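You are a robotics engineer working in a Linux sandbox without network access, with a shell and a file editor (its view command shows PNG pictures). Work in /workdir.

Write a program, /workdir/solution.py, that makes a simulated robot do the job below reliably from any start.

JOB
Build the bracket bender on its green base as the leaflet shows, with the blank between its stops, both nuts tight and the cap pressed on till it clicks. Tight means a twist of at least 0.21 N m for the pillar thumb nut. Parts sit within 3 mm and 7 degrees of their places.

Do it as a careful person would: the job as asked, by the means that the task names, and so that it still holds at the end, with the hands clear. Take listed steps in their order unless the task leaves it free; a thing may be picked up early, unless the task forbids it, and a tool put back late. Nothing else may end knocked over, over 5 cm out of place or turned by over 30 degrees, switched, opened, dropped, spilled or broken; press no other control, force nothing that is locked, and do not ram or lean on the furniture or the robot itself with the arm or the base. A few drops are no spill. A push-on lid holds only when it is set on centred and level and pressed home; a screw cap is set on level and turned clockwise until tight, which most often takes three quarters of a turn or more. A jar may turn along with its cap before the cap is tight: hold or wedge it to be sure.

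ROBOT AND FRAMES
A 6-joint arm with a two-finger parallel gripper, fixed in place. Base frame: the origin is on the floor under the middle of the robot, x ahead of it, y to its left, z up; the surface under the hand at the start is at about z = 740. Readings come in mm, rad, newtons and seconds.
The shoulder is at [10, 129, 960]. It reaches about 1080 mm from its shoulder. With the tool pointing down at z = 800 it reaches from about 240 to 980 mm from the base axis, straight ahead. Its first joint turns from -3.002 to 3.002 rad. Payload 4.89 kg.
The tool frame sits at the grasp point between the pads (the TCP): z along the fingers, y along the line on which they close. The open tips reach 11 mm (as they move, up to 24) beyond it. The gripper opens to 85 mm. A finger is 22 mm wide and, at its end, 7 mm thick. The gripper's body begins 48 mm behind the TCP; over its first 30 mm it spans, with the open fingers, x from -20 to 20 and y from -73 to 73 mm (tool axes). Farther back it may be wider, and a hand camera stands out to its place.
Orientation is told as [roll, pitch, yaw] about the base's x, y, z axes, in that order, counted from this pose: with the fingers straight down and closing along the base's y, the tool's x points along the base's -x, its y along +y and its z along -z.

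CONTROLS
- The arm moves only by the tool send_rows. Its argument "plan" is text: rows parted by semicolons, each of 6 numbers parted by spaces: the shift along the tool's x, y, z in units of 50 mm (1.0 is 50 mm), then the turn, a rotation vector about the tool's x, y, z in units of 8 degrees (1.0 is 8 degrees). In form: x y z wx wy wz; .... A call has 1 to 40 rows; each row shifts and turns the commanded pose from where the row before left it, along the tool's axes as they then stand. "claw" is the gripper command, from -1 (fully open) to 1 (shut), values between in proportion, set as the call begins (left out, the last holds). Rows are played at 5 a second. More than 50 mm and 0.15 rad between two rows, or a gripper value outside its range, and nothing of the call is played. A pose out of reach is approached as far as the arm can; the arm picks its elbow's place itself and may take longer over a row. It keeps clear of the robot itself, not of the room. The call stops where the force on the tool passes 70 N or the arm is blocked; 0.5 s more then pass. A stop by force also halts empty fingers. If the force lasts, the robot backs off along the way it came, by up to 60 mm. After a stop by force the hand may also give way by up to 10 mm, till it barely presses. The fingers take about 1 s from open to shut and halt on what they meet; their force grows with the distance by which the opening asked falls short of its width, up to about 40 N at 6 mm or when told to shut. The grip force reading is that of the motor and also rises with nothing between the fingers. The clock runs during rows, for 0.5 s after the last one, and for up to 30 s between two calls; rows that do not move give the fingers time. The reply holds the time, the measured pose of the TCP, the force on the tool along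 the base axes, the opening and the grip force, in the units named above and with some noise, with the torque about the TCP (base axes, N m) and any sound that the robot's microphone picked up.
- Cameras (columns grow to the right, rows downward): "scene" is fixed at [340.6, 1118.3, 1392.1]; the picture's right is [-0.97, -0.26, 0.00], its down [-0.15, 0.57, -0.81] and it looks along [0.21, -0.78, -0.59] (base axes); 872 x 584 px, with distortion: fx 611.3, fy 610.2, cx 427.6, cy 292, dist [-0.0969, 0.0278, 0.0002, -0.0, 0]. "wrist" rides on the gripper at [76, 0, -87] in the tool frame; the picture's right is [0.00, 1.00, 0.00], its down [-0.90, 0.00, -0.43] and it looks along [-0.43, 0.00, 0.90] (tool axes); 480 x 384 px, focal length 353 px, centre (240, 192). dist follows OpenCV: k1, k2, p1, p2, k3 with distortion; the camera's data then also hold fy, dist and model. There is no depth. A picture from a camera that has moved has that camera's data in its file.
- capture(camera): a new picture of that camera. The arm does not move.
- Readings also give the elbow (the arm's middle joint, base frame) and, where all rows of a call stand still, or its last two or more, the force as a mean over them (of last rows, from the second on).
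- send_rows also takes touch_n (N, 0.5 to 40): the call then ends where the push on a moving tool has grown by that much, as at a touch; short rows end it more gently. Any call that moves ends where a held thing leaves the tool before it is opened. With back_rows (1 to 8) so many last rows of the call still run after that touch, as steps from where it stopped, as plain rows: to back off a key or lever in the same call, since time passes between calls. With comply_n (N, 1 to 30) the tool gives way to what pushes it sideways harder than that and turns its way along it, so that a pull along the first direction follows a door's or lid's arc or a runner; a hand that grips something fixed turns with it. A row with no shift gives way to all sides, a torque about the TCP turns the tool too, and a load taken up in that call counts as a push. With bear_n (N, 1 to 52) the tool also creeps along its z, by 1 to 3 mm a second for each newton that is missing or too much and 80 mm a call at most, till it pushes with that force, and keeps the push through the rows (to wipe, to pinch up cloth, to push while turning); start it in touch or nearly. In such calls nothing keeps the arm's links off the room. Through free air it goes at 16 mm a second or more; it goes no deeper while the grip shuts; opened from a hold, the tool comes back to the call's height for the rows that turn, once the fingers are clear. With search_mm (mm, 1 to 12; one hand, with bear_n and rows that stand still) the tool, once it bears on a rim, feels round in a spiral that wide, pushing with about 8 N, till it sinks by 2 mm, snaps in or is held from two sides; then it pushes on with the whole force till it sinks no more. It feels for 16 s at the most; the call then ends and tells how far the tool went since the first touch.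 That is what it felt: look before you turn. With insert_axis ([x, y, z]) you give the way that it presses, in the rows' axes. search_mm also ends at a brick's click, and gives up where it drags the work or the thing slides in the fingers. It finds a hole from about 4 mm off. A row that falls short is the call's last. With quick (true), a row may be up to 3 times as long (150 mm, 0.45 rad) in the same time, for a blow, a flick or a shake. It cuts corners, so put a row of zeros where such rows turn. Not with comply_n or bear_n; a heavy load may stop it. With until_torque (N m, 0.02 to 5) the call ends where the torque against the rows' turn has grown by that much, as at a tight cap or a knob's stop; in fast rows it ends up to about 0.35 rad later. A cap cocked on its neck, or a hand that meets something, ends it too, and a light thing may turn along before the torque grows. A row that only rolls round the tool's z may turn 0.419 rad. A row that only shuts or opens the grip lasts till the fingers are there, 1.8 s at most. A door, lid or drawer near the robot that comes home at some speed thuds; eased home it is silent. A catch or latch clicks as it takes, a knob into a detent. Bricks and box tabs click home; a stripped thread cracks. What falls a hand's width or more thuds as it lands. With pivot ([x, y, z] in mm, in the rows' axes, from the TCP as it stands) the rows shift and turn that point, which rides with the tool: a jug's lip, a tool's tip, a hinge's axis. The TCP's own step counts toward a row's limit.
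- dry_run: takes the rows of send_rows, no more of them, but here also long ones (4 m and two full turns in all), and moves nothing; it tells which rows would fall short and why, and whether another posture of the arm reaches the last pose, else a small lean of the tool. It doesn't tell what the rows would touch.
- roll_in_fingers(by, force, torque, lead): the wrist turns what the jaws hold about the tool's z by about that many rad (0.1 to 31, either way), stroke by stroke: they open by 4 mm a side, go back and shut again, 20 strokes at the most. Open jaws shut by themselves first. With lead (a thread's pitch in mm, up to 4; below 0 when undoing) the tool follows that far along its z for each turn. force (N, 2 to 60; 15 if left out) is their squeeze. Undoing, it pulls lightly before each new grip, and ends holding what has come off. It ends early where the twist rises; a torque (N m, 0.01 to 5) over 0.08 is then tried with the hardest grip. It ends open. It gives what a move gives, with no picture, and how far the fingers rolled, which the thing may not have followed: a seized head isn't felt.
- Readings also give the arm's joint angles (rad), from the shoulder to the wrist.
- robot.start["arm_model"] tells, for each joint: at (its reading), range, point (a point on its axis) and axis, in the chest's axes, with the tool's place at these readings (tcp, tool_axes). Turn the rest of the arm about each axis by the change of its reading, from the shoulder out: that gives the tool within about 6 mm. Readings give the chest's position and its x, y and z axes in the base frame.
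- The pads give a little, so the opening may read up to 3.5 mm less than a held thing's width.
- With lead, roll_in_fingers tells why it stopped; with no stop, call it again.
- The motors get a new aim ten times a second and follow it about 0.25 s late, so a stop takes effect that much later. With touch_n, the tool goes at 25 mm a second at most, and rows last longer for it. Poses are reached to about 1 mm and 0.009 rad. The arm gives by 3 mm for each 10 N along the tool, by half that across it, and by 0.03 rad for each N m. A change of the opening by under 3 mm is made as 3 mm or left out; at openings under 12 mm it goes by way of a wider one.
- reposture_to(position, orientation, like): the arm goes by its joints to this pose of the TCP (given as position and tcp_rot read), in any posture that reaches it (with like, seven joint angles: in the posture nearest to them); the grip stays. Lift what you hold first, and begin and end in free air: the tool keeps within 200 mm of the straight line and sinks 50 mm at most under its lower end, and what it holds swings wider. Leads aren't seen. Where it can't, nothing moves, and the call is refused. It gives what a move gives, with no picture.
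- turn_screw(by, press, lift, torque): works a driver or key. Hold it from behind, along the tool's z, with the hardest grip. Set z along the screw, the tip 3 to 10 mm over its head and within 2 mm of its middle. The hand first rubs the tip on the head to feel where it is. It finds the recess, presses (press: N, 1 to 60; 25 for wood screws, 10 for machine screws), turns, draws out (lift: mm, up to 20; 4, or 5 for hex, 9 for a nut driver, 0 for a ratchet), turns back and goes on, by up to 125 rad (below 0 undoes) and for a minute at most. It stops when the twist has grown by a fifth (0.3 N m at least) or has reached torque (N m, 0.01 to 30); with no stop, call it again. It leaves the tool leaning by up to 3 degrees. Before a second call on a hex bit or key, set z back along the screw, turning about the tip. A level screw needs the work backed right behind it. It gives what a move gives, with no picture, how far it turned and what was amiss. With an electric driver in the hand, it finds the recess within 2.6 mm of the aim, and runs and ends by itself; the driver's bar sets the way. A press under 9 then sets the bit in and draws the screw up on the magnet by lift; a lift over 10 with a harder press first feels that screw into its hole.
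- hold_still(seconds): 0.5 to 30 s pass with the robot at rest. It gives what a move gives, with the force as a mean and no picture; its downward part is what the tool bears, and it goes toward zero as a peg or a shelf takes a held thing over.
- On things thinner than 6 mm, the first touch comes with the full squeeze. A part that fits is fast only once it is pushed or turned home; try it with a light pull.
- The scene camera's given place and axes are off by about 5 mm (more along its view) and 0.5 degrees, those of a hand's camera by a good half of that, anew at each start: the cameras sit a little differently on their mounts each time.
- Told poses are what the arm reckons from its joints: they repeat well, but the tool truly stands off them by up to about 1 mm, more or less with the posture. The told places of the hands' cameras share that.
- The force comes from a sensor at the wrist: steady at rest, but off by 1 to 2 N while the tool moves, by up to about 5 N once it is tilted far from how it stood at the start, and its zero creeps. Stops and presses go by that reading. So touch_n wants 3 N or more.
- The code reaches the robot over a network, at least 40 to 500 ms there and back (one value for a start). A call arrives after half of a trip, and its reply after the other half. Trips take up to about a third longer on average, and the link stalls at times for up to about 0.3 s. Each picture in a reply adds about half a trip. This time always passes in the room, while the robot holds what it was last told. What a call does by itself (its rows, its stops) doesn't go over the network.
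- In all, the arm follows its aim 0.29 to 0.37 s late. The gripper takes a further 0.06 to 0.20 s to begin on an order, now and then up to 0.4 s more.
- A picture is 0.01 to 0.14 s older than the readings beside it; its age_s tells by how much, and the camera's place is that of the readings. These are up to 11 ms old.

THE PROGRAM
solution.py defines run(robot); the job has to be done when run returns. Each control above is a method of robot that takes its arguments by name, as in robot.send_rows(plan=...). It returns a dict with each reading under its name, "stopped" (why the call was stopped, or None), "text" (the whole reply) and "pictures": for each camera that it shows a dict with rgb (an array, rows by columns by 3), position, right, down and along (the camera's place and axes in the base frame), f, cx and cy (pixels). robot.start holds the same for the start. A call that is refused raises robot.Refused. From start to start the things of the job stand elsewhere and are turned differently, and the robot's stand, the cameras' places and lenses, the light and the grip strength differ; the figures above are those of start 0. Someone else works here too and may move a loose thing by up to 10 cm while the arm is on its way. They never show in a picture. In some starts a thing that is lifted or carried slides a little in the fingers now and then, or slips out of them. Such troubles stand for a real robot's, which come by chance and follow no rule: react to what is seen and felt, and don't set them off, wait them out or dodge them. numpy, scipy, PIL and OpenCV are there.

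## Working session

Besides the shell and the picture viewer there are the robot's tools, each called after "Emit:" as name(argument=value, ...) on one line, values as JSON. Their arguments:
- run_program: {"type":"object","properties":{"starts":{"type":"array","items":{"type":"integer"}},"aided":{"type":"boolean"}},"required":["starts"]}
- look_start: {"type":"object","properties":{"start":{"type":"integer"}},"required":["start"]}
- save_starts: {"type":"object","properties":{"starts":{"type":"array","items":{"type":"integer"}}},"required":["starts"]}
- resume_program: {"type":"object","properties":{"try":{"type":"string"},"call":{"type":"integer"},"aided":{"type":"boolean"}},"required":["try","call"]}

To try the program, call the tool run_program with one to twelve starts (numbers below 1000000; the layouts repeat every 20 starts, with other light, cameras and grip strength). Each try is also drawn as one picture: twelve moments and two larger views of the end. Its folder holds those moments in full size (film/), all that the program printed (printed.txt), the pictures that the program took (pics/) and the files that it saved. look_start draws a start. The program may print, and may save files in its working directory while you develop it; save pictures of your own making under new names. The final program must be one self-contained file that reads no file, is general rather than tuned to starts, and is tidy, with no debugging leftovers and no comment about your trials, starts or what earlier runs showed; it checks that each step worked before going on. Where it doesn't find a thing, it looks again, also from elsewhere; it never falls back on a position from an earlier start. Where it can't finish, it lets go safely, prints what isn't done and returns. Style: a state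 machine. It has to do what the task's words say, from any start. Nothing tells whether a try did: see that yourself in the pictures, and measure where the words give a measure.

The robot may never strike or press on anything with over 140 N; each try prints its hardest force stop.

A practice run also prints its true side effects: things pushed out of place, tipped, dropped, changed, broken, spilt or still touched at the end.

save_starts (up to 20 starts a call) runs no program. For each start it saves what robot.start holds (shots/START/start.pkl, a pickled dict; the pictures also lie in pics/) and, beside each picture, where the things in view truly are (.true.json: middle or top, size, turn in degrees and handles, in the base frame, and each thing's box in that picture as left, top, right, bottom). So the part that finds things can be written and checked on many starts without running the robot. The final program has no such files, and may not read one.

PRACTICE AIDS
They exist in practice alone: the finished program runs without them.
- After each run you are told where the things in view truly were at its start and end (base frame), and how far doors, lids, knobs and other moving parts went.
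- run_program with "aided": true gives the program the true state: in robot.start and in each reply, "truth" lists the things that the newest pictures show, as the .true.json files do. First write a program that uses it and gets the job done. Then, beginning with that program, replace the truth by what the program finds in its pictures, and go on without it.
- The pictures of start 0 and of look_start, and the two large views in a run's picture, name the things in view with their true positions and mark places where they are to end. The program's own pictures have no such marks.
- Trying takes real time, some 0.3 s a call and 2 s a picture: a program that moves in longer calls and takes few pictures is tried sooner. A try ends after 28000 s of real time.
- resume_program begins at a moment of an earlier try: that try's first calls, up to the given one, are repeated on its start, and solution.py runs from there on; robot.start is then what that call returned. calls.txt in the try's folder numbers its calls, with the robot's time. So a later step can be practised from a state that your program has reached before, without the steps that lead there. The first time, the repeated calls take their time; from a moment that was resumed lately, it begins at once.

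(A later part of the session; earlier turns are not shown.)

Emit:
run_program(starts=[300,301,304,306,307,309,311,312,314,315,316,319])

```text
start 300: the program ran to its end; ended at 3897 s after 1160 calls; force stops 0; side effects: none; picture: runs/024_start300/film.png
truly, at the start (base frame, mm): bender base middle [600.0, 325.0, 794.0], turned -90.0 degrees; channel die middle [677.0, 559.0, 761.0], turned -85.0 degrees; scribed bracket blank middle [609.0, 554.0, 762.0], turned -85.0 degrees; punch plate middle [672.0, 50.0, 763.0], turned -90.0 degrees; forming punch middle [586.0, 173.0, 776.0], turned 83.0 degrees; steel dowel middle [552.0, 552.0, 764.0], turned -123.0 degrees; spring seat middle [537.0, 694.0, 759.0], turned -85.0 degrees; urethane spring middle [615.0, 721.0, 771.0], turned 69.0 degrees; guide bush middle [541.0, 88.0, 759.0], turned -72.0 degrees; pillar washer middle [526.0, 8.0, 759.0], turned -90.0 degrees; steel dowel middle [595.0, 460.0, 744.0], turned 173.0 degrees; blank stop middle [536.0, 450.0, 744.0], turned 93.0 degrees; spring seat middle [541.0, 642.0, 759.0], turned -85.0 degrees; urethane spring middle [688.0, 689.0, 771.0], turned 42.0 degrees; guide bush middle [598.0, 64.0, 759.0], turned -90.0 degrees; pillar washer middle [598.0, 8.0, 759.0], turned -90.0 degrees
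truly, at the end (base frame, mm): bender base middle [600.0, 325.0, 794.0], turned -90.0 degrees; channel die middle [600.0, 326.0, 770.0], turned -90.0 degrees; scribed bracket blank middle [601.0, 326.0, 783.0], turned -90.0 degrees; punch plate middle [600.0, 325.0, 814.0], turned 90.0 degrees; forming punch middle [582.0, 195.0, 769.0], turned 88.0 degrees; guide bush middle [600.0, 235.0, 818.0], turned -32.0 degrees; pillar washer middle [526.0, 8.0, 759.0], turned -90.0 degrees; spring seat middle [600.0, 236.0, 760.0], turned -63.0 degrees; urethane spring middle [600.0, 236.0, 785.0], turned 30.0 degrees; guide bush middle [600.0, 415.0, 818.0], turned -45.0 degrees; pillar washer middle [598.0, 8.0, 759.0], turned -90.0 degrees; striking cap middle [513.0, 161.0, 760.0], turned 14.0 degrees; pillar thumb nut middle [526.0, -48.0, 757.0], turned -90.0 degrees; pillar thumb nut middle [598.0, -48.0, 757.0], turned -90.0 degrees; punch parts board middle [600.0, 50.0, 752.0], turned -90.0 degrees; bender leaflet middle [852.0, 313.0, 873.0], turned -92.0 degrees
slide_out: there is no room to grip the dowel
park: the arm did not arrive (stopped in row 6: the held thing left the tool)
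study: the dowel is not where it was
bring: the base is not where it was
bring: the base is not where it was
bring: the arm did not arrive (stopped in row 10: the held thing left the tool)
bring: the arm did not arrive (stopped in row 3: the held thing left the tool)
aim: the punch is not where it was
aim: the punch is not where it was
aim: the punch is not where it was
aim: the punch is not where it was
aim: the punch is not where it was
aim: the punch is not where it was
aim: the punch is not where it was
aim: the punch is not where it was
aim: the punch is not where it was
aim: the punch is not where it was
aim: the punch is not where it was
aim: the punch is not where it was
aim: the punch is not where it was
study: the punch is not where it was
Not done: punch, washer, washer, nut, nut, cap

start 301: the program ran to its end; ended at 1260 s after 408 calls; force stops 0; side effects: none; picture: runs/024_start301/film.png
truly, at the start (base frame, mm): bender base middle [650.0, -175.0, 794.0], turned -90.0 degrees; channel die middle [742.0, 51.0, 761.0], turned -91.0 degrees; scribed bracket blank middle [674.0, 53.0, 762.0], turned -91.0 degrees; punch plate middle [722.0, -441.0, 763.0], turned -91.0 degrees; forming punch middle [650.0, -354.0, 776.0], turned -91.0 degrees; steel dowel middle [714.0, 221.0, 764.0], turned 148.0 degrees; blank stop middle [599.0, 26.0, 763.0], turned -91.0 degrees; spring seat middle [618.0, 200.0, 759.0], turned -91.0 degrees; urethane spring middle [687.0, 185.0, 771.0], turned -91.0 degrees; guide bush middle [517.0, -567.0, 752.0], turned -45.0 degrees; pillar washer middle [576.0, -480.0, 759.0], turned -91.0 degrees; steel dowel middle [619.0, 81.0, 764.0], turned -117.0 degrees; blank stop middle [598.0,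 -4.0, 763.0], turned -91.0 degrees; spring seat middle [616.0, 148.0, 759.0], turned -91.0 degrees; urethane spring middle [772.0, 198.0, 771.0], turned -148.0 degrees; guide bush middle [649.0, -425.0, 759.0], turned -91.0 degrees
truly, at the end (base frame, mm): bender base middle [650.0, -175.0, 794.0], turned -90.0 degrees; channel die middle [649.0, -175.0, 770.0], turned -90.0 degrees; scribed bracket blank middle [650.0, -174.0, 783.0], turned -90.0 degrees; punch plate middle [651.0, -174.0, 814.0], turned -90.0 degrees; forming punch middle [651.0, -174.0, 815.0], turned -90.0 degrees; guide bush middle [650.0, -85.0, 818.0], turned -91.0 degrees; pillar washer middle [649.0, -85.0, 830.0], turned -49.0 degrees; guide bush middle [650.0, -265.0, 818.0], turned -76.0 degrees; pillar washer middle [649.0, -265.0, 830.0], turned -71.0 degrees; striking cap middle [651.0, -174.0, 842.0], turned -56.0 degrees; pillar thumb nut middle [650.0, -85.0, 840.0], turned -121.0 degrees; pillar thumb nut middle [650.0, -265.0, 840.0], turned -139.0 degrees; bender leaflet middle [910.0, -175.0, 873.0], turned -90.0 degrees; punch parts board middle [650.0, -439.0, 752.0], turned -91.0 degrees; die parts board middle [677.0, 100.0, 752.0], turned -91.0 degrees
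The bender is built: both nuts are tight and the cap has clicked.

start 304: the program ran to its end; ended at 1940 s after 598 calls; force stops 0; side effects: none; picture: runs/024_start304/film.png
truly, at the start (base frame, mm): bender base middle [525.0, 453.0, 794.0], turned 40.0 degrees; channel die middle [399.0, 684.0, 761.0], turned -45.0 degrees; scribed bracket blank middle [351.0, 636.0, 762.0], turned -45.0 degrees; punch plate middle [753.0, 329.0, 763.0], turned -44.0 degrees; forming punch middle [641.0, 335.0, 776.0], turned -44.0 degrees; steel dowel middle [315.0, 740.0, 764.0], turned -103.0 degrees; blank stop middle [318.0, 564.0, 763.0], turned -45.0 degrees; spring seat middle [205.0, 697.0, 759.0], turned -45.0 degrees; urethane spring middle [198.0, 780.0, 755.0], turned 51.0 degrees; guide bush middle [631.0, 252.0, 759.0], turned 97.0 degrees; pillar washer middle [682.0, 195.0, 759.0], turned -44.0 degrees; steel dowel middle [298.0, 692.0, 764.0], turned 42.0 degrees; blank stop middle [339.0, 543.0, 763.0], turned -45.0 degrees; spring seat middle [242.0, 660.0, 759.0], turned -45.0 degrees; urethane spring middle [251.0, 830.0, 755.0], turned -137.0 degrees; guide bush middle [692.0, 286.0, 759.0], turned -44.0 degrees
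truly, at the end (base frame, mm): bender base middle [525.0, 453.0, 794.0], turned 40.0 degrees; channel die middle [525.0, 453.0, 770.0], turned -141.0 degrees; scribed bracket blank middle [526.0, 454.0, 783.0], turned -140.0 degrees; punch plate middle [525.0, 454.0, 814.0], turned 39.0 degrees; forming punch middle [526.0, 454.0, 815.0], turned -141.0 degrees; urethane spring middle [455.0, 396.0, 785.0], turned -152.0 degrees; guide bush middle [456.0, 396.0, 818.0], turned 112.0 degrees; pillar washer middle [595.0, 510.0, 830.0], turned -11.0 degrees; spring seat middle [456.0, 396.0, 760.0], turned -92.0 degrees; guide bush middle [595.0, 511.0, 818.0], turned -21.0 degrees; pillar washer middle [456.0, 396.0, 830.0], turned -31.0 degrees; striking cap middle [526.0, 454.0, 841.0], turned 30.0 degrees; pillar thumb nut middle [595.0, 511.0, 840.0], turned -61.0 degrees; pillar thumb nut middle [456.0, 396.0, 840.0], turned -82.0 degrees; bender leaflet middle [734.0, 597.0, 873.0], turned -45.0 degrees; punch parts board middle [703.0, 278.0, 752.0], turned -44.0 degrees
take: the nut does not come up
bring: the arm did not arrive (stopped in row 5: the held thing left the tool)
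regrip: the nut is not on its thread
study: the nut is not where it was
bring: the arm did not arrive (stopped in row 6: the held thing left the tool)
The bender is built: both nuts are tight and the cap has clicked.

start 306: the program ran to its end; ended at 1467 s after 466 calls; force stops 0; side effects: none; picture: runs/024_start306/film.png
truly, at the start (base frame, mm): bender base middle [595.0, 241.0, 794.0], turned 48.0 degrees; channel die middle [673.0, 452.0, 761.0], turned -93.0 degrees; scribed bracket blank middle [606.0, 455.0, 762.0], turned -93.0 degrees; punch plate middle [672.0, -50.0, 763.0], turned -90.0 degrees; forming punch middle [585.0, 122.0, 765.0], turned -179.0 degrees; steel dowel middle [584.0, 573.0, 764.0], turned 19.0 degrees; blank stop middle [530.0, 431.0, 763.0], turned -93.0 degrees; spring seat middle [552.0, 604.0, 759.0], turned -93.0 degrees; urethane spring middle [685.0, 658.0, 755.0], turned -8.0 degrees; guide bush middle [526.0, -36.0, 759.0], turned -90.0 degrees; pillar washer middle [526.0, -92.0, 759.0], turned -90.0 degrees; steel dowel middle [500.0, 602.0, 764.0], turned 144.0 degrees; blank stop middle [529.0, 401.0, 763.0], turned -93.0 degrees; spring seat middle [550.0, 552.0, 759.0], turned -93.0 degrees; urethane spring middle [682.0, 585.0, 771.0], turned -93.0 degrees; guide bush middle [598.0, -36.0, 759.0], turned -90.0 degrees
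truly, at the end (base frame, mm): bender base middle [595.0, 241.0, 794.0], turned 48.0 degrees; channel die middle [594.0, 241.0, 770.0], turned -132.0 degrees; scribed bracket blank middle [595.0, 241.0, 783.0], turned -133.0 degrees; punch plate middle [595.0, 241.0, 814.0], turned 48.0 degrees; forming punch middle [595.0, 242.0, 815.0], turned 48.0 degrees; guide bush middle [655.0, 308.0, 818.0], turned -54.0 degrees; pillar washer middle [655.0, 308.0, 830.0], turned -44.0 degrees; spring seat middle [534.0, 174.0, 760.0], turned -98.0 degrees; guide bush middle [535.0, 174.0, 818.0], turned -75.0 degrees; pillar washer middle [535.0, 174.0, 830.0], turned -76.0 degrees; striking cap middle [595.0, 242.0, 841.0], turned -43.0 degrees; pillar thumb nut middle [655.0, 308.0, 840.0], turned 60.0 degrees; pillar thumb nut middle [535.0, 174.0, 840.0], turned -127.0 degrees; bender leaflet middle [859.0, 229.0, 873.0], turned -91.0 degrees; die parts board middle [610.0, 503.0, 752.0], turned -93.0 degrees; punch parts board middle [600.0, -50.0, 752.0], turned -90.0 degrees
The bender is built: both nuts are tight and the cap has clicked.

start 307: the program ran to its end; ended at 1235 s after 433 calls; force stops 0; side effects: none; picture: runs/024_start307/film.png
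truly, at the start (base frame, mm): bender base middle [600.0, 75.0, 794.0], turned -90.0 degrees; channel die middle [682.0, 302.0, 761.0], turned -88.0 degrees; scribed bracket blank middle [614.0, 300.0, 762.0], turned -88.0 degrees; punch plate middle [667.0, -192.0, 763.0], turned -91.0 degrees; forming punch middle [595.0, -106.0, 776.0], turned -91.0 degrees; steel dowel middle [651.0, 464.0, 764.0], turned 83.0 degrees; blank stop middle [541.0, 270.0, 763.0], turned -88.0 degrees; spring seat middle [550.0, 444.0, 759.0], turned -88.0 degrees; urethane spring middle [701.0, 419.0, 771.0], turned -40.0 degrees; guide bush middle [522.0, -176.0, 759.0], turned -91.0 degrees; pillar washer middle [521.0, -232.0, 759.0], turned -91.0 degrees; steel dowel middle [594.0, 467.0, 764.0], turned -167.0 degrees; blank stop middle [542.0, 240.0, 763.0], turned -88.0 degrees; spring seat middle [552.0, 393.0, 759.0], turned -88.0 degrees; urethane spring middle [466.0, 474.0, 754.0], turned 71.0 degrees; guide bush middle [594.0, -177.0, 759.0], turned -91.0 degrees
truly, at the end (base frame, mm): bender base middle [600.0, 75.0, 794.0], turned -90.0 degrees; channel die middle [600.0, 75.0, 770.0], turned 90.0 degrees; scribed bracket blank middle [599.0, 76.0, 783.0], turned 90.0 degrees; punch plate middle [600.0, 75.0, 814.0], turned -90.0 degrees; forming punch middle [600.0, 75.0, 815.0], turned -90.0 degrees; spring seat middle [600.0, 165.0, 760.0], turned -40.0 degrees; guide bush middle [600.0, 165.0, 818.0], turned -52.0 degrees; pillar washer middle [600.0, 165.0, 830.0], turned -46.0 degrees; guide bush middle [600.0, -15.0, 818.0], turned -69.0 degrees; pillar washer middle [601.0, -15.0, 830.0], turned -64.0 degrees; striking cap middle [600.0, 75.0, 841.0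], turned 108.0 degrees; pillar thumb nut middle [600.0, 165.0, 840.0], turned -109.0 degrees; pillar thumb nut middle [600.0, -15.0, 840.0], turned -127.0 degrees; bender leaflet middle [854.0, 47.0, 873.0], turned -92.0 degrees; punch parts board middle [595.0, -191.0, 752.0], turned -91.0 degrees; die parts board middle [615.0, 348.0, 752.0], turned -88.0 degrees
aim: the spring is not where it was
The bender is built: both nuts are tight and the cap has clicked.

start 309: the program ran to its end; ended at 1596 s after 583 calls; force stops 0; side effects: none; picture: runs/024_start309/film.png
truly, at the start (base frame, mm): bender base middle [592.0, 356.0, 794.0], turned -139.0 degrees; channel die middle [666.0, 602.0, 761.0], turned -90.0 degrees; scribed bracket blank middle [598.0, 602.0, 762.0], turned -90.0 degrees; punch plate middle [672.0, 100.0, 763.0], turned -90.0 degrees; forming punch middle [598.0, 185.0, 776.0], turned -90.0 degrees; steel dowel middle [612.0, 687.0, 764.0], turned -141.0 degrees; blank stop middle [524.0, 574.0, 763.0], turned -90.0 degrees; spring seat middle [538.0, 748.0, 759.0], turned -90.0 degrees; urethane spring middle [608.0, 735.0, 771.0], turned -90.0 degrees; guide bush middle [526.0, 114.0, 759.0], turned -90.0 degrees; pillar washer middle [526.0, 58.0, 759.0], turned -90.0 degrees; steel dowel middle [496.0, 747.0, 764.0], turned -11.0 degrees; blank stop middle [524.0, 544.0, 763.0], turned -90.0 degrees; spring seat middle [538.0, 696.0, 759.0], turned -90.0 degrees; urethane spring middle [665.0, 814.0, 754.0], turned 2.0 degrees; guide bush middle [598.0, 114.0, 759.0], turned -90.0 degrees
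truly, at the end (base frame, mm): bender base middle [592.0, 356.0, 794.0], turned -139.0 degrees; channel die middle [592.0, 356.0, 770.0], turned -139.0 degrees; scribed bracket blank middle [592.0, 356.0, 783.0], turned -139.0 degrees; punch plate middle [591.0, 357.0, 814.0], turned 41.0 degrees; forming punch middle [591.0, 356.0, 815.0], turned -139.0 degrees; guide bush middle [660.0, 415.0, 818.0], turned -66.0 degrees; pillar washer middle [660.0, 415.0, 830.0], turned -33.0 degrees; guide bush middle [524.0, 297.0, 818.0], turned -64.0 degrees; pillar washer middle [524.0, 297.0, 830.0], turned -43.0 degrees; striking cap middle [592.0, 356.0, 842.0], turned -75.0 degrees; pillar thumb nut middle [524.0, 297.0, 840.0], turned -134.0 degrees; pillar thumb nut middle [660.0, 415.0, 840.0], turned -30.0 degrees; bender leaflet middle [834.0, 323.0, 873.0], turned -92.0 degrees; punch parts board middle [600.0, 100.0, 752.0], turned -90.0 degrees; die parts board middle [600.0, 650.0, 752.0], turned -90.0 degrees
bring: the arm did not arrive (stopped in row 6: the held thing left the tool)
park: the arm did not arrive (stopped in row 27: the held thing left the tool)
regrip: the nut is not on its thread
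slide_out: the nut is not where it was
The bender is built: both nuts are tight and the cap has clicked.

start 311: the program ran to its end; ended at 1855 s after 785 calls; force stops 0; side effects: none; picture: runs/024_start311/film.png
truly, at the start (base frame, mm): bender base middle [610.0, 357.0, 794.0], turned -10.0 degrees; channel die middle [673.0, 557.0, 761.0], turned -94.0 degrees; scribed bracket blank middle [606.0, 562.0, 762.0], turned -94.0 degrees; punch plate middle [672.0, 50.0, 763.0], turned -90.0 degrees; forming punch middle [547.0, 196.0, 767.0], turned -100.0 degrees; steel dowel middle [658.0, 645.0, 764.0], turned 127.0 degrees; blank stop middle [530.0, 539.0, 763.0], turned -94.0 degrees; spring seat middle [556.0, 712.0, 759.0], turned -94.0 degrees; urethane spring middle [505.0, 715.0, 771.0], turned -178.0 degrees; guide bush middle [526.0, 64.0, 759.0], turned -90.0 degrees; pillar washer middle [526.0, 8.0, 759.0], turned -90.0 degrees; steel dowel middle [593.0, 664.0, 764.0], turned -12.0 degrees; blank stop middle [544.0, 473.0, 744.0], turned 175.0 degrees; spring seat middle [552.0, 660.0, 759.0], turned -94.0 degrees; urethane spring middle [694.0, 713.0, 771.0], turned 110.0 degrees; guide bush middle [598.0, 64.0, 759.0], turned -90.0 degrees
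truly, at the end (base frame, mm): bender base middle [610.0, 357.0, 794.0], turned -10.0 degrees; channel die middle [609.0, 357.0, 770.0], turned 170.0 degrees; scribed bracket blank middle [609.0, 358.0, 783.0], turned 171.0 degrees; punch plate middle [609.0, 357.0, 814.0], turned -10.0 degrees; forming punch middle [609.0, 358.0, 815.0], turned -10.0 degrees; spring seat middle [521.0, 372.0, 760.0], turned -126.0 degrees; urethane spring middle [521.0, 373.0, 785.0], turned 155.0 degrees; guide bush middle [521.0, 373.0, 818.0], turned -64.0 degrees; pillar washer middle [370.0, 370.0, 742.0], turned -50.0 degrees; guide bush middle [698.0, 342.0, 818.0], turned -66.0 degrees; pillar washer middle [698.0, 342.0, 830.0], turned -55.0 degrees; striking cap middle [526.0, 135.0, 760.0], turned -90.0 degrees; pillar thumb nut middle [526.0, -48.0, 757.0], turned -90.0 degrees; pillar thumb nut middle [598.0, -48.0, 757.0], turned -90.0 degrees; die parts board middle [611.0, 610.0, 752.0], turned -94.0 degrees; punch parts board middle [600.0, 50.0, 752.0], turned -90.0 degrees
take: the fingers did not shut on the stop
park: the arm did not arrive (stopped in row 7: the held thing left the tool)
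study: the stop is not where it was
take: the fingers did not shut on the washer
take: the fingers did not shut on the washer
take: the fingers did not shut on the washer
slide_out: there is no room to grip the washer
slide_out: there is no room to grip the washer
slide_out: there is no room to grip the washer
slide_out: there is no room to grip the washer
take: the fingers did not shut on the washer
take: the fingers did not shut on the washer
slide_out: there is no room to grip the washer
slide_out: there is no room to grip the washer
take: the fingers did not shut on the washer
slide_out: there is no room to grip the washer
Not done: washer, nut, nut, cap

start 312: the program ran to its end; ended at 1288 s after 428 calls; force stops 0; side effects: none; picture: runs/024_start312/film.png
truly, at the start (base frame, mm): bender base middle [600.0, 175.0, 794.0], turned -90.0 degrees; channel die middle [666.0, 402.0, 761.0], turned -90.0 degrees; scribed bracket blank middle [598.0, 402.0, 762.0], turned -90.0 degrees; punch plate middle [672.0, -100.0, 763.0], turned -90.0 degrees; forming punch middle [598.0, -15.0, 776.0], turned -90.0 degrees; steel dowel middle [487.0, 563.0, 764.0], turned -26.0 degrees; blank stop middle [524.0, 374.0, 763.0], turned -90.0 degrees; spring seat middle [538.0, 548.0, 759.0], turned -90.0 degrees; urethane spring middle [619.0, 616.0, 754.0], turned 3.0 degrees; guide bush middle [526.0, -86.0, 759.0], turned -90.0 degrees; pillar washer middle [526.0, -142.0, 759.0], turned -90.0 degrees; steel dowel middle [715.0, 318.0, 755.0], turned 103.0 degrees; blank stop middle [524.0, 344.0, 763.0], turned -90.0 degrees; spring seat middle [538.0, 496.0, 759.0], turned -90.0 degrees; urethane spring middle [687.0, 521.0, 771.0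], turned 44.0 degrees; guide bush middle [578.0, -82.0, 759.0], turned -1.0 degrees
truly, at the end (base frame, mm): bender base middle [600.0, 175.0, 794.0], turned -90.0 degrees; channel die middle [599.0, 175.0, 770.0], turned -90.0 degrees; scribed bracket blank middle [600.0, 174.0, 783.0], turned -91.0 degrees; punch plate middle [600.0, 175.0, 814.0], turned 90.0 degrees; forming punch middle [599.0, 175.0, 815.0], turned -90.0 degrees; spring seat middle [600.0, 266.0, 760.0], turned -46.0 degrees; guide bush middle [600.0, 265.0, 818.0], turned -44.0 degrees; pillar washer middle [600.0, 265.0, 830.0], turned -35.0 degrees; guide bush middle [600.0, 85.0, 818.0], turned 28.0 degrees; pillar washer middle [600.0, 85.0, 830.0], turned -63.0 degrees; striking cap middle [599.0, 175.0, 841.0], turned 145.0 degrees; pillar thumb nut middle [600.0, 265.0, 840.0], turned -102.0 degrees; pillar thumb nut middle [600.0, 85.0, 840.0], turned -112.0 degrees; bender leaflet middle [843.0, 155.0, 873.0], turned -89.0 degrees; die parts board middle [600.0, 450.0, 752.0], turned -90.0 degrees; punch parts board middle [600.0, -100.0, 752.0], turned -90.0 degrees
The bender is built: both nuts are tight and the cap has clicked.

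start 314: the program ran to its end; ended at 1806 s after 587 calls; force stops 0; side effects: none; picture: runs/024_start314/film.png
truly, at the start (base frame, mm): bender base middle [650.0, 325.0, 794.0], turned -90.0 degrees; channel die middle [716.0, 552.0, 761.0], turned -90.0 degrees; scribed bracket blank middle [648.0, 552.0, 762.0], turned -90.0 degrees; punch plate middle [722.0, 50.0, 763.0], turned -90.0 degrees; forming punch middle [648.0, 135.0, 776.0], turned -90.0 degrees; steel dowel middle [648.0, 638.0, 764.0], turned 68.0 degrees; blank stop middle [574.0, 524.0, 763.0], turned -90.0 degrees; spring seat middle [588.0, 698.0, 759.0], turned -90.0 degrees; urethane spring middle [658.0, 685.0, 771.0], turned -90.0 degrees; guide bush middle [576.0, 64.0, 759.0], turned -90.0 degrees; pillar washer middle [576.0, 8.0, 759.0], turned -90.0 degrees; steel dowel middle [562.0, 456.0, 744.0], turned 173.0 degrees; blank stop middle [574.0, 494.0, 763.0], turned -90.0 degrees; spring seat middle [588.0, 646.0, 759.0], turned -90.0 degrees; urethane spring middle [685.0, 754.0, 755.0], turned -171.0 degrees; guide bush middle [648.0, 64.0, 759.0], turned -90.0 degrees
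truly, at the end (base frame, mm): bender base middle [650.0, 325.0, 794.0], turned -90.0 degrees; channel die middle [649.0, 326.0, 770.0], turned -90.0 degrees; scribed bracket blank middle [648.0, 325.0, 783.0], turned -90.0 degrees; punch plate middle [650.0, 325.0, 814.0], turned 90.0 degrees; forming punch middle [650.0, 325.0, 815.0], turned -90.0 degrees; spring seat middle [650.0, 415.0, 760.0], turned -34.0 degrees; urethane spring middle [650.0, 236.0, 785.0], turned -98.0 degrees; guide bush middle [650.0, 415.0, 818.0], turned -55.0 degrees; pillar washer middle [650.0, 415.0, 830.0], turned -45.0 degrees; urethane spring middle [650.0, 416.0, 785.0], turned 132.0 degrees; guide bush middle [650.0, 235.0, 818.0], turned -61.0 degrees; pillar washer middle [650.0, 235.0, 830.0], turned -61.0 degrees; striking cap middle [650.0, 325.0, 841.0], turned -150.0 degrees; pillar thumb nut middle [650.0, 415.0, 840.0], turned -108.0 degrees; pillar thumb nut middle [650.0, 235.0, 840.0], turned -118.0 degrees; bender leaflet middle [881.0, 348.0, 873.0], turned -90.0 degrees
bring: the arm did not arrive (stopped in row 4: the held thing left the tool)
insert: the plate does not go in
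The bender is built: both nuts are tight and the cap has clicked.

start 315: the program ran to its end; ended at 850 s after 343 calls; force stops 0; side effects: none; picture: runs/024_start315/film.png
truly, at the start (base frame, mm): bender base middle [584.0, 257.0, 794.0], turned -44.0 degrees; channel die middle [666.0, 502.0, 761.0], turned -90.0 degrees; scribed bracket blank middle [598.0, 502.0, 762.0], turned -90.0 degrees; punch plate middle [672.0, 0.0, 763.0], turned -90.0 degrees; forming punch middle [598.0, 85.0, 776.0], turned -90.0 degrees; steel dowel middle [723.0, 588.0, 755.0], turned -129.0 degrees; blank stop middle [524.0, 474.0, 763.0], turned -90.0 degrees; spring seat middle [538.0, 648.0, 759.0], turned -90.0 degrees; urethane spring middle [470.0, 707.0, 754.0], turned 28.0 degrees; guide bush middle [529.0, 52.0, 759.0], turned 44.0 degrees; pillar washer middle [526.0, -42.0, 759.0], turned -90.0 degrees; steel dowel middle [589.0, 593.0, 764.0], turned -14.0 degrees; blank stop middle [524.0, 444.0, 763.0], turned -90.0 degrees; spring seat middle [538.0, 596.0, 759.0], turned -90.0 degrees; urethane spring middle [682.0, 660.0, 771.0], turned -173.0 degrees; guide bush middle [598.0, 14.0, 759.0], turned -90.0 degrees
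truly, at the end (base frame, mm): bender base middle [584.0, 257.0, 794.0], turned -44.0 degrees; channel die middle [584.0, 256.0, 770.0], turned 137.0 degrees; scribed bracket blank middle [584.0, 256.0, 783.0], turned 136.0 degrees; punch plate middle [584.0, 256.0, 814.0], turned -43.0 degrees; forming punch middle [598.0, 85.0, 776.0], turned -90.0 degrees; spring seat middle [519.0, 319.0, 760.0], turned -20.0 degrees; urethane spring middle [519.0, 319.0, 785.0], turned 30.0 degrees; guide bush middle [529.0, 52.0, 759.0], turned 44.0 degrees; pillar washer middle [526.0, -42.0, 759.0], turned -90.0 degrees; urethane spring middle [649.0, 195.0, 785.0], turned 137.0 degrees; guide bush middle [598.0, 14.0, 759.0], turned -90.0 degrees; pillar washer middle [598.0, -42.0, 759.0], turned -90.0 degrees; striking cap middle [537.0, 109.0, 760.0], turned 67.0 degrees; pillar thumb nut middle [526.0, -98.0, 757.0], turned -90.0 degrees; pillar thumb nut middle [578.0, -96.0, 757.0], turned 135.0 degrees; bender leaflet middle [836.0, 315.0, 873.0], turned -88.0 degrees
insert: the plate does not go in
review: the base is not in sight
review: the base is not in sight
review: the base is not in sight
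review: the base is not in sight
review: the base is not in sight
review: the base is not in sight
review: the base is not in sight
review: the base is not in sight
review: the base is not in sight
review: the base is not in sight
review: the base is not in sight
review: the base is not in sight
review: the base is not in sight
Not done: plate, bush, bush, punch, washer, washer, nut, nut, cap

start 316: the program ran to its end; ended at 1744 s after 635 calls; force stops 0; side effects: none; picture: runs/024_start316/film.png
truly, at the start (base frame, mm): bender base middle [600.0, 375.0, 794.0], turned -90.0 degrees; channel die middle [666.0, 602.0, 761.0], turned -90.0 degrees; scribed bracket blank middle [598.0, 602.0, 762.0], turned -90.0 degrees; punch plate middle [672.0, 100.0, 763.0], turned -90.0 degrees; forming punch middle [598.0, 185.0, 776.0], turned -90.0 degrees; steel dowel middle [561.0, 518.0, 755.0], turned -85.0 degrees; blank stop middle [524.0, 574.0, 763.0], turned -90.0 degrees; spring seat middle [538.0, 748.0, 759.0], turned -90.0 degrees; urethane spring middle [689.0, 816.0, 754.0], turned 179.0 degrees; guide bush middle [467.0, 5.0, 753.0], turned -32.0 degrees; pillar washer middle [526.0, 58.0, 759.0], turned -90.0 degrees; steel dowel middle [618.0, 676.0, 764.0], turned 175.0 degrees; blank stop middle [553.0, 535.0, 753.0], turned -170.0 degrees; spring seat middle [538.0, 696.0, 759.0], turned -90.0 degrees; urethane spring middle [660.0, 705.0, 771.0], turned 119.0 degrees; guide bush middle [598.0, 114.0, 759.0], turned -90.0 degrees
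truly, at the end (base frame, mm): bender base middle [600.0, 375.0, 794.0], turned -90.0 degrees; channel die middle [599.0, 375.0, 770.0], turned -90.0 degrees; scribed bracket blank middle [599.0, 375.0, 783.0], turned -90.0 degrees; punch plate middle [599.0, 374.0, 814.0], turned 90.0 degrees; forming punch middle [600.0, 375.0, 815.0], turned -90.0 degrees; spring seat middle [600.0, 465.0, 760.0], turned -61.0 degrees; guide bush middle [600.0, 465.0, 818.0], turned 12.0 degrees; pillar washer middle [600.0, 465.0, 830.0], turned -48.0 degrees; guide bush middle [600.0, 285.0, 818.0], turned -72.0 degrees; pillar washer middle [599.0, 286.0, 830.0], turned -68.0 degrees; striking cap middle [600.0, 375.0, 841.0], turned 140.0 degrees; pillar thumb nut middle [600.0, 465.0, 840.0], turned -111.0 degrees; pillar thumb nut middle [600.0, 285.0, 840.0], turned -125.0 degrees; bender leaflet middle [845.0, 391.0, 873.0], turned -94.0 degrees; die parts board middle [600.0, 650.0, 752.0], turned -90.0 degrees; punch parts board middle [600.0, 100.0, 752.0], turned -90.0 degrees
park: the arm did not arrive (stopped in row 6: the held thing left the tool)
take: the fingers did not shut on the stop
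bring: the arm did not arrive (stopped in row 7: the held thing left the tool)
The bender is built: both nuts are tight and the cap has clicked.

start 319: the program ran to its end; ended at 1448 s after 449 calls; force stops 0; side effects: none; picture: runs/024_start319/film.png
truly, at the start (base frame, mm): bender base middle [659.0, 254.0, 794.0], turned 6.0 degrees; channel die middle [716.0, 552.0, 761.0], turned -90.0 degrees; scribed bracket blank middle [648.0, 552.0, 762.0], turned -90.0 degrees; punch plate middle [722.0, 50.0, 763.0], turned -90.0 degrees; forming punch middle [636.0, 151.0, 776.0], turned 165.0 degrees; steel dowel middle [504.0, 720.0, 755.0], turned -47.0 degrees; blank stop middle [574.0, 524.0, 763.0], turned -90.0 degrees; spring seat middle [588.0, 698.0, 759.0], turned -90.0 degrees; urethane spring middle [705.0, 769.0, 755.0], turned 3.0 degrees; guide bush middle [576.0, 64.0, 759.0], turned -90.0 degrees; pillar washer middle [576.0, 8.0, 759.0], turned -90.0 degrees; steel dowel middle [674.0, 656.0, 764.0], turned 86.0 degrees; blank stop middle [574.0, 494.0, 763.0], turned -90.0 degrees; spring seat middle [588.0, 646.0, 759.0], turned -90.0 degrees; urethane spring middle [635.0, 720.0, 771.0], turned -80.0 degrees; guide bush middle [648.0, 64.0, 759.0], turned -90.0 degrees
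truly, at the end (base frame, mm): bender base middle [659.0, 254.0, 794.0], turned 6.0 degrees; punch plate middle [660.0, 254.0, 814.0], turned 5.0 degrees; forming punch middle [660.0, 255.0, 815.0], turned -175.0 degrees; guide bush middle [749.0, 263.0, 818.0], turned -80.0 degrees; pillar washer middle [749.0, 263.0, 830.0], turned -70.0 degrees; spring seat middle [570.0, 245.0, 760.0], turned -134.0 degrees; urethane spring middle [569.0, 244.0, 785.0], turned -127.0 degrees; guide bush middle [570.0, 245.0, 818.0], turned -71.0 degrees; striking cap middle [660.0, 255.0, 841.0], turned -86.0 degrees; pillar thumb nut middle [748.0, 263.0, 840.0], turned -126.0 degrees; pillar thumb nut middle [569.0, 245.0, 840.0], turned -137.0 degrees; bender leaflet middle [916.0, 349.0, 873.0], turned -90.0 degrees; punch parts board middle [650.0, 50.0, 752.0], turned -90.0 degrees; die parts board middle [650.0, 600.0, 752.0], turned -90.0 degrees
The bender is built: both nuts are tight and the cap has clicked.
```

```bash
cd /workdir && ls src tmp runs | head -150
```

```text
runs:
002_start1
003_start0
004_start0
005_start0
006_start20
006_start21
006_start26
006_start36
007_start0
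008_start21
008_start24
008_start26
008_start29
008_start34
008_start36
009_start40
009_start41
009_start44
009_start46
009_start51
009_start54
009_start56
009_start59
010_start22
010_start23
011_start22
012_start22
013_start20
013_start22
013_start23
013_start25
013_start26
013_start28
014_start22
014_start23
014_start28
015_start22
015_start23
015_start25
016_start22
017_start60
017_start61
017_start64
017_start66
017_start67
017_start68
017_start69
017_start71
017_start72
017_start74
017_start76
017_start79
018_start60
018_start61
018_start62
018_start64
018_start66
018_start67
018_start71
018_start72
018_start74
018_start75
018_start76
018_start79
019_start62
019_start67
019_start72
019_start76
019_start83
019_start85
019_start88
019_start89
019_start90
019_start93
019_start97
019_start98
020_start67
020_start76
020_start80
020_start81
020_start84
020_start86
020_start88
020_start91
020_start93
020_start94
020_start97
020_start99
021_start200
021_start201
021_start203
021_start204
021_start206
021_start207
021_start209
021_start210
021_start212
021_start214
021_start216
021_start218
022_start216
023_start210
024_start300
024_start301
024_start304
024_start306
024_start307
024_start309
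024_start311
024_start312
024_start314
024_start315
024_start316
024_start319

src:
00_head.py
05_dev.py
10_shapes.py
20_kit.py
30_view.py
40_find.py
50_arm.py
60_bench.py
70_grips.py
80_build.py

tmp:
a.png
a60.png
b.png
bb.py
bb_mask.py
bb_old.py
big.pkl
boards.pkl
c1.txt
c2.txt
cal0.pkl
cal0b.pkl
col.py
collect.py
dl.py
e1.py
e2.py
e3.py
e4.py
e40.py
e41.py
```

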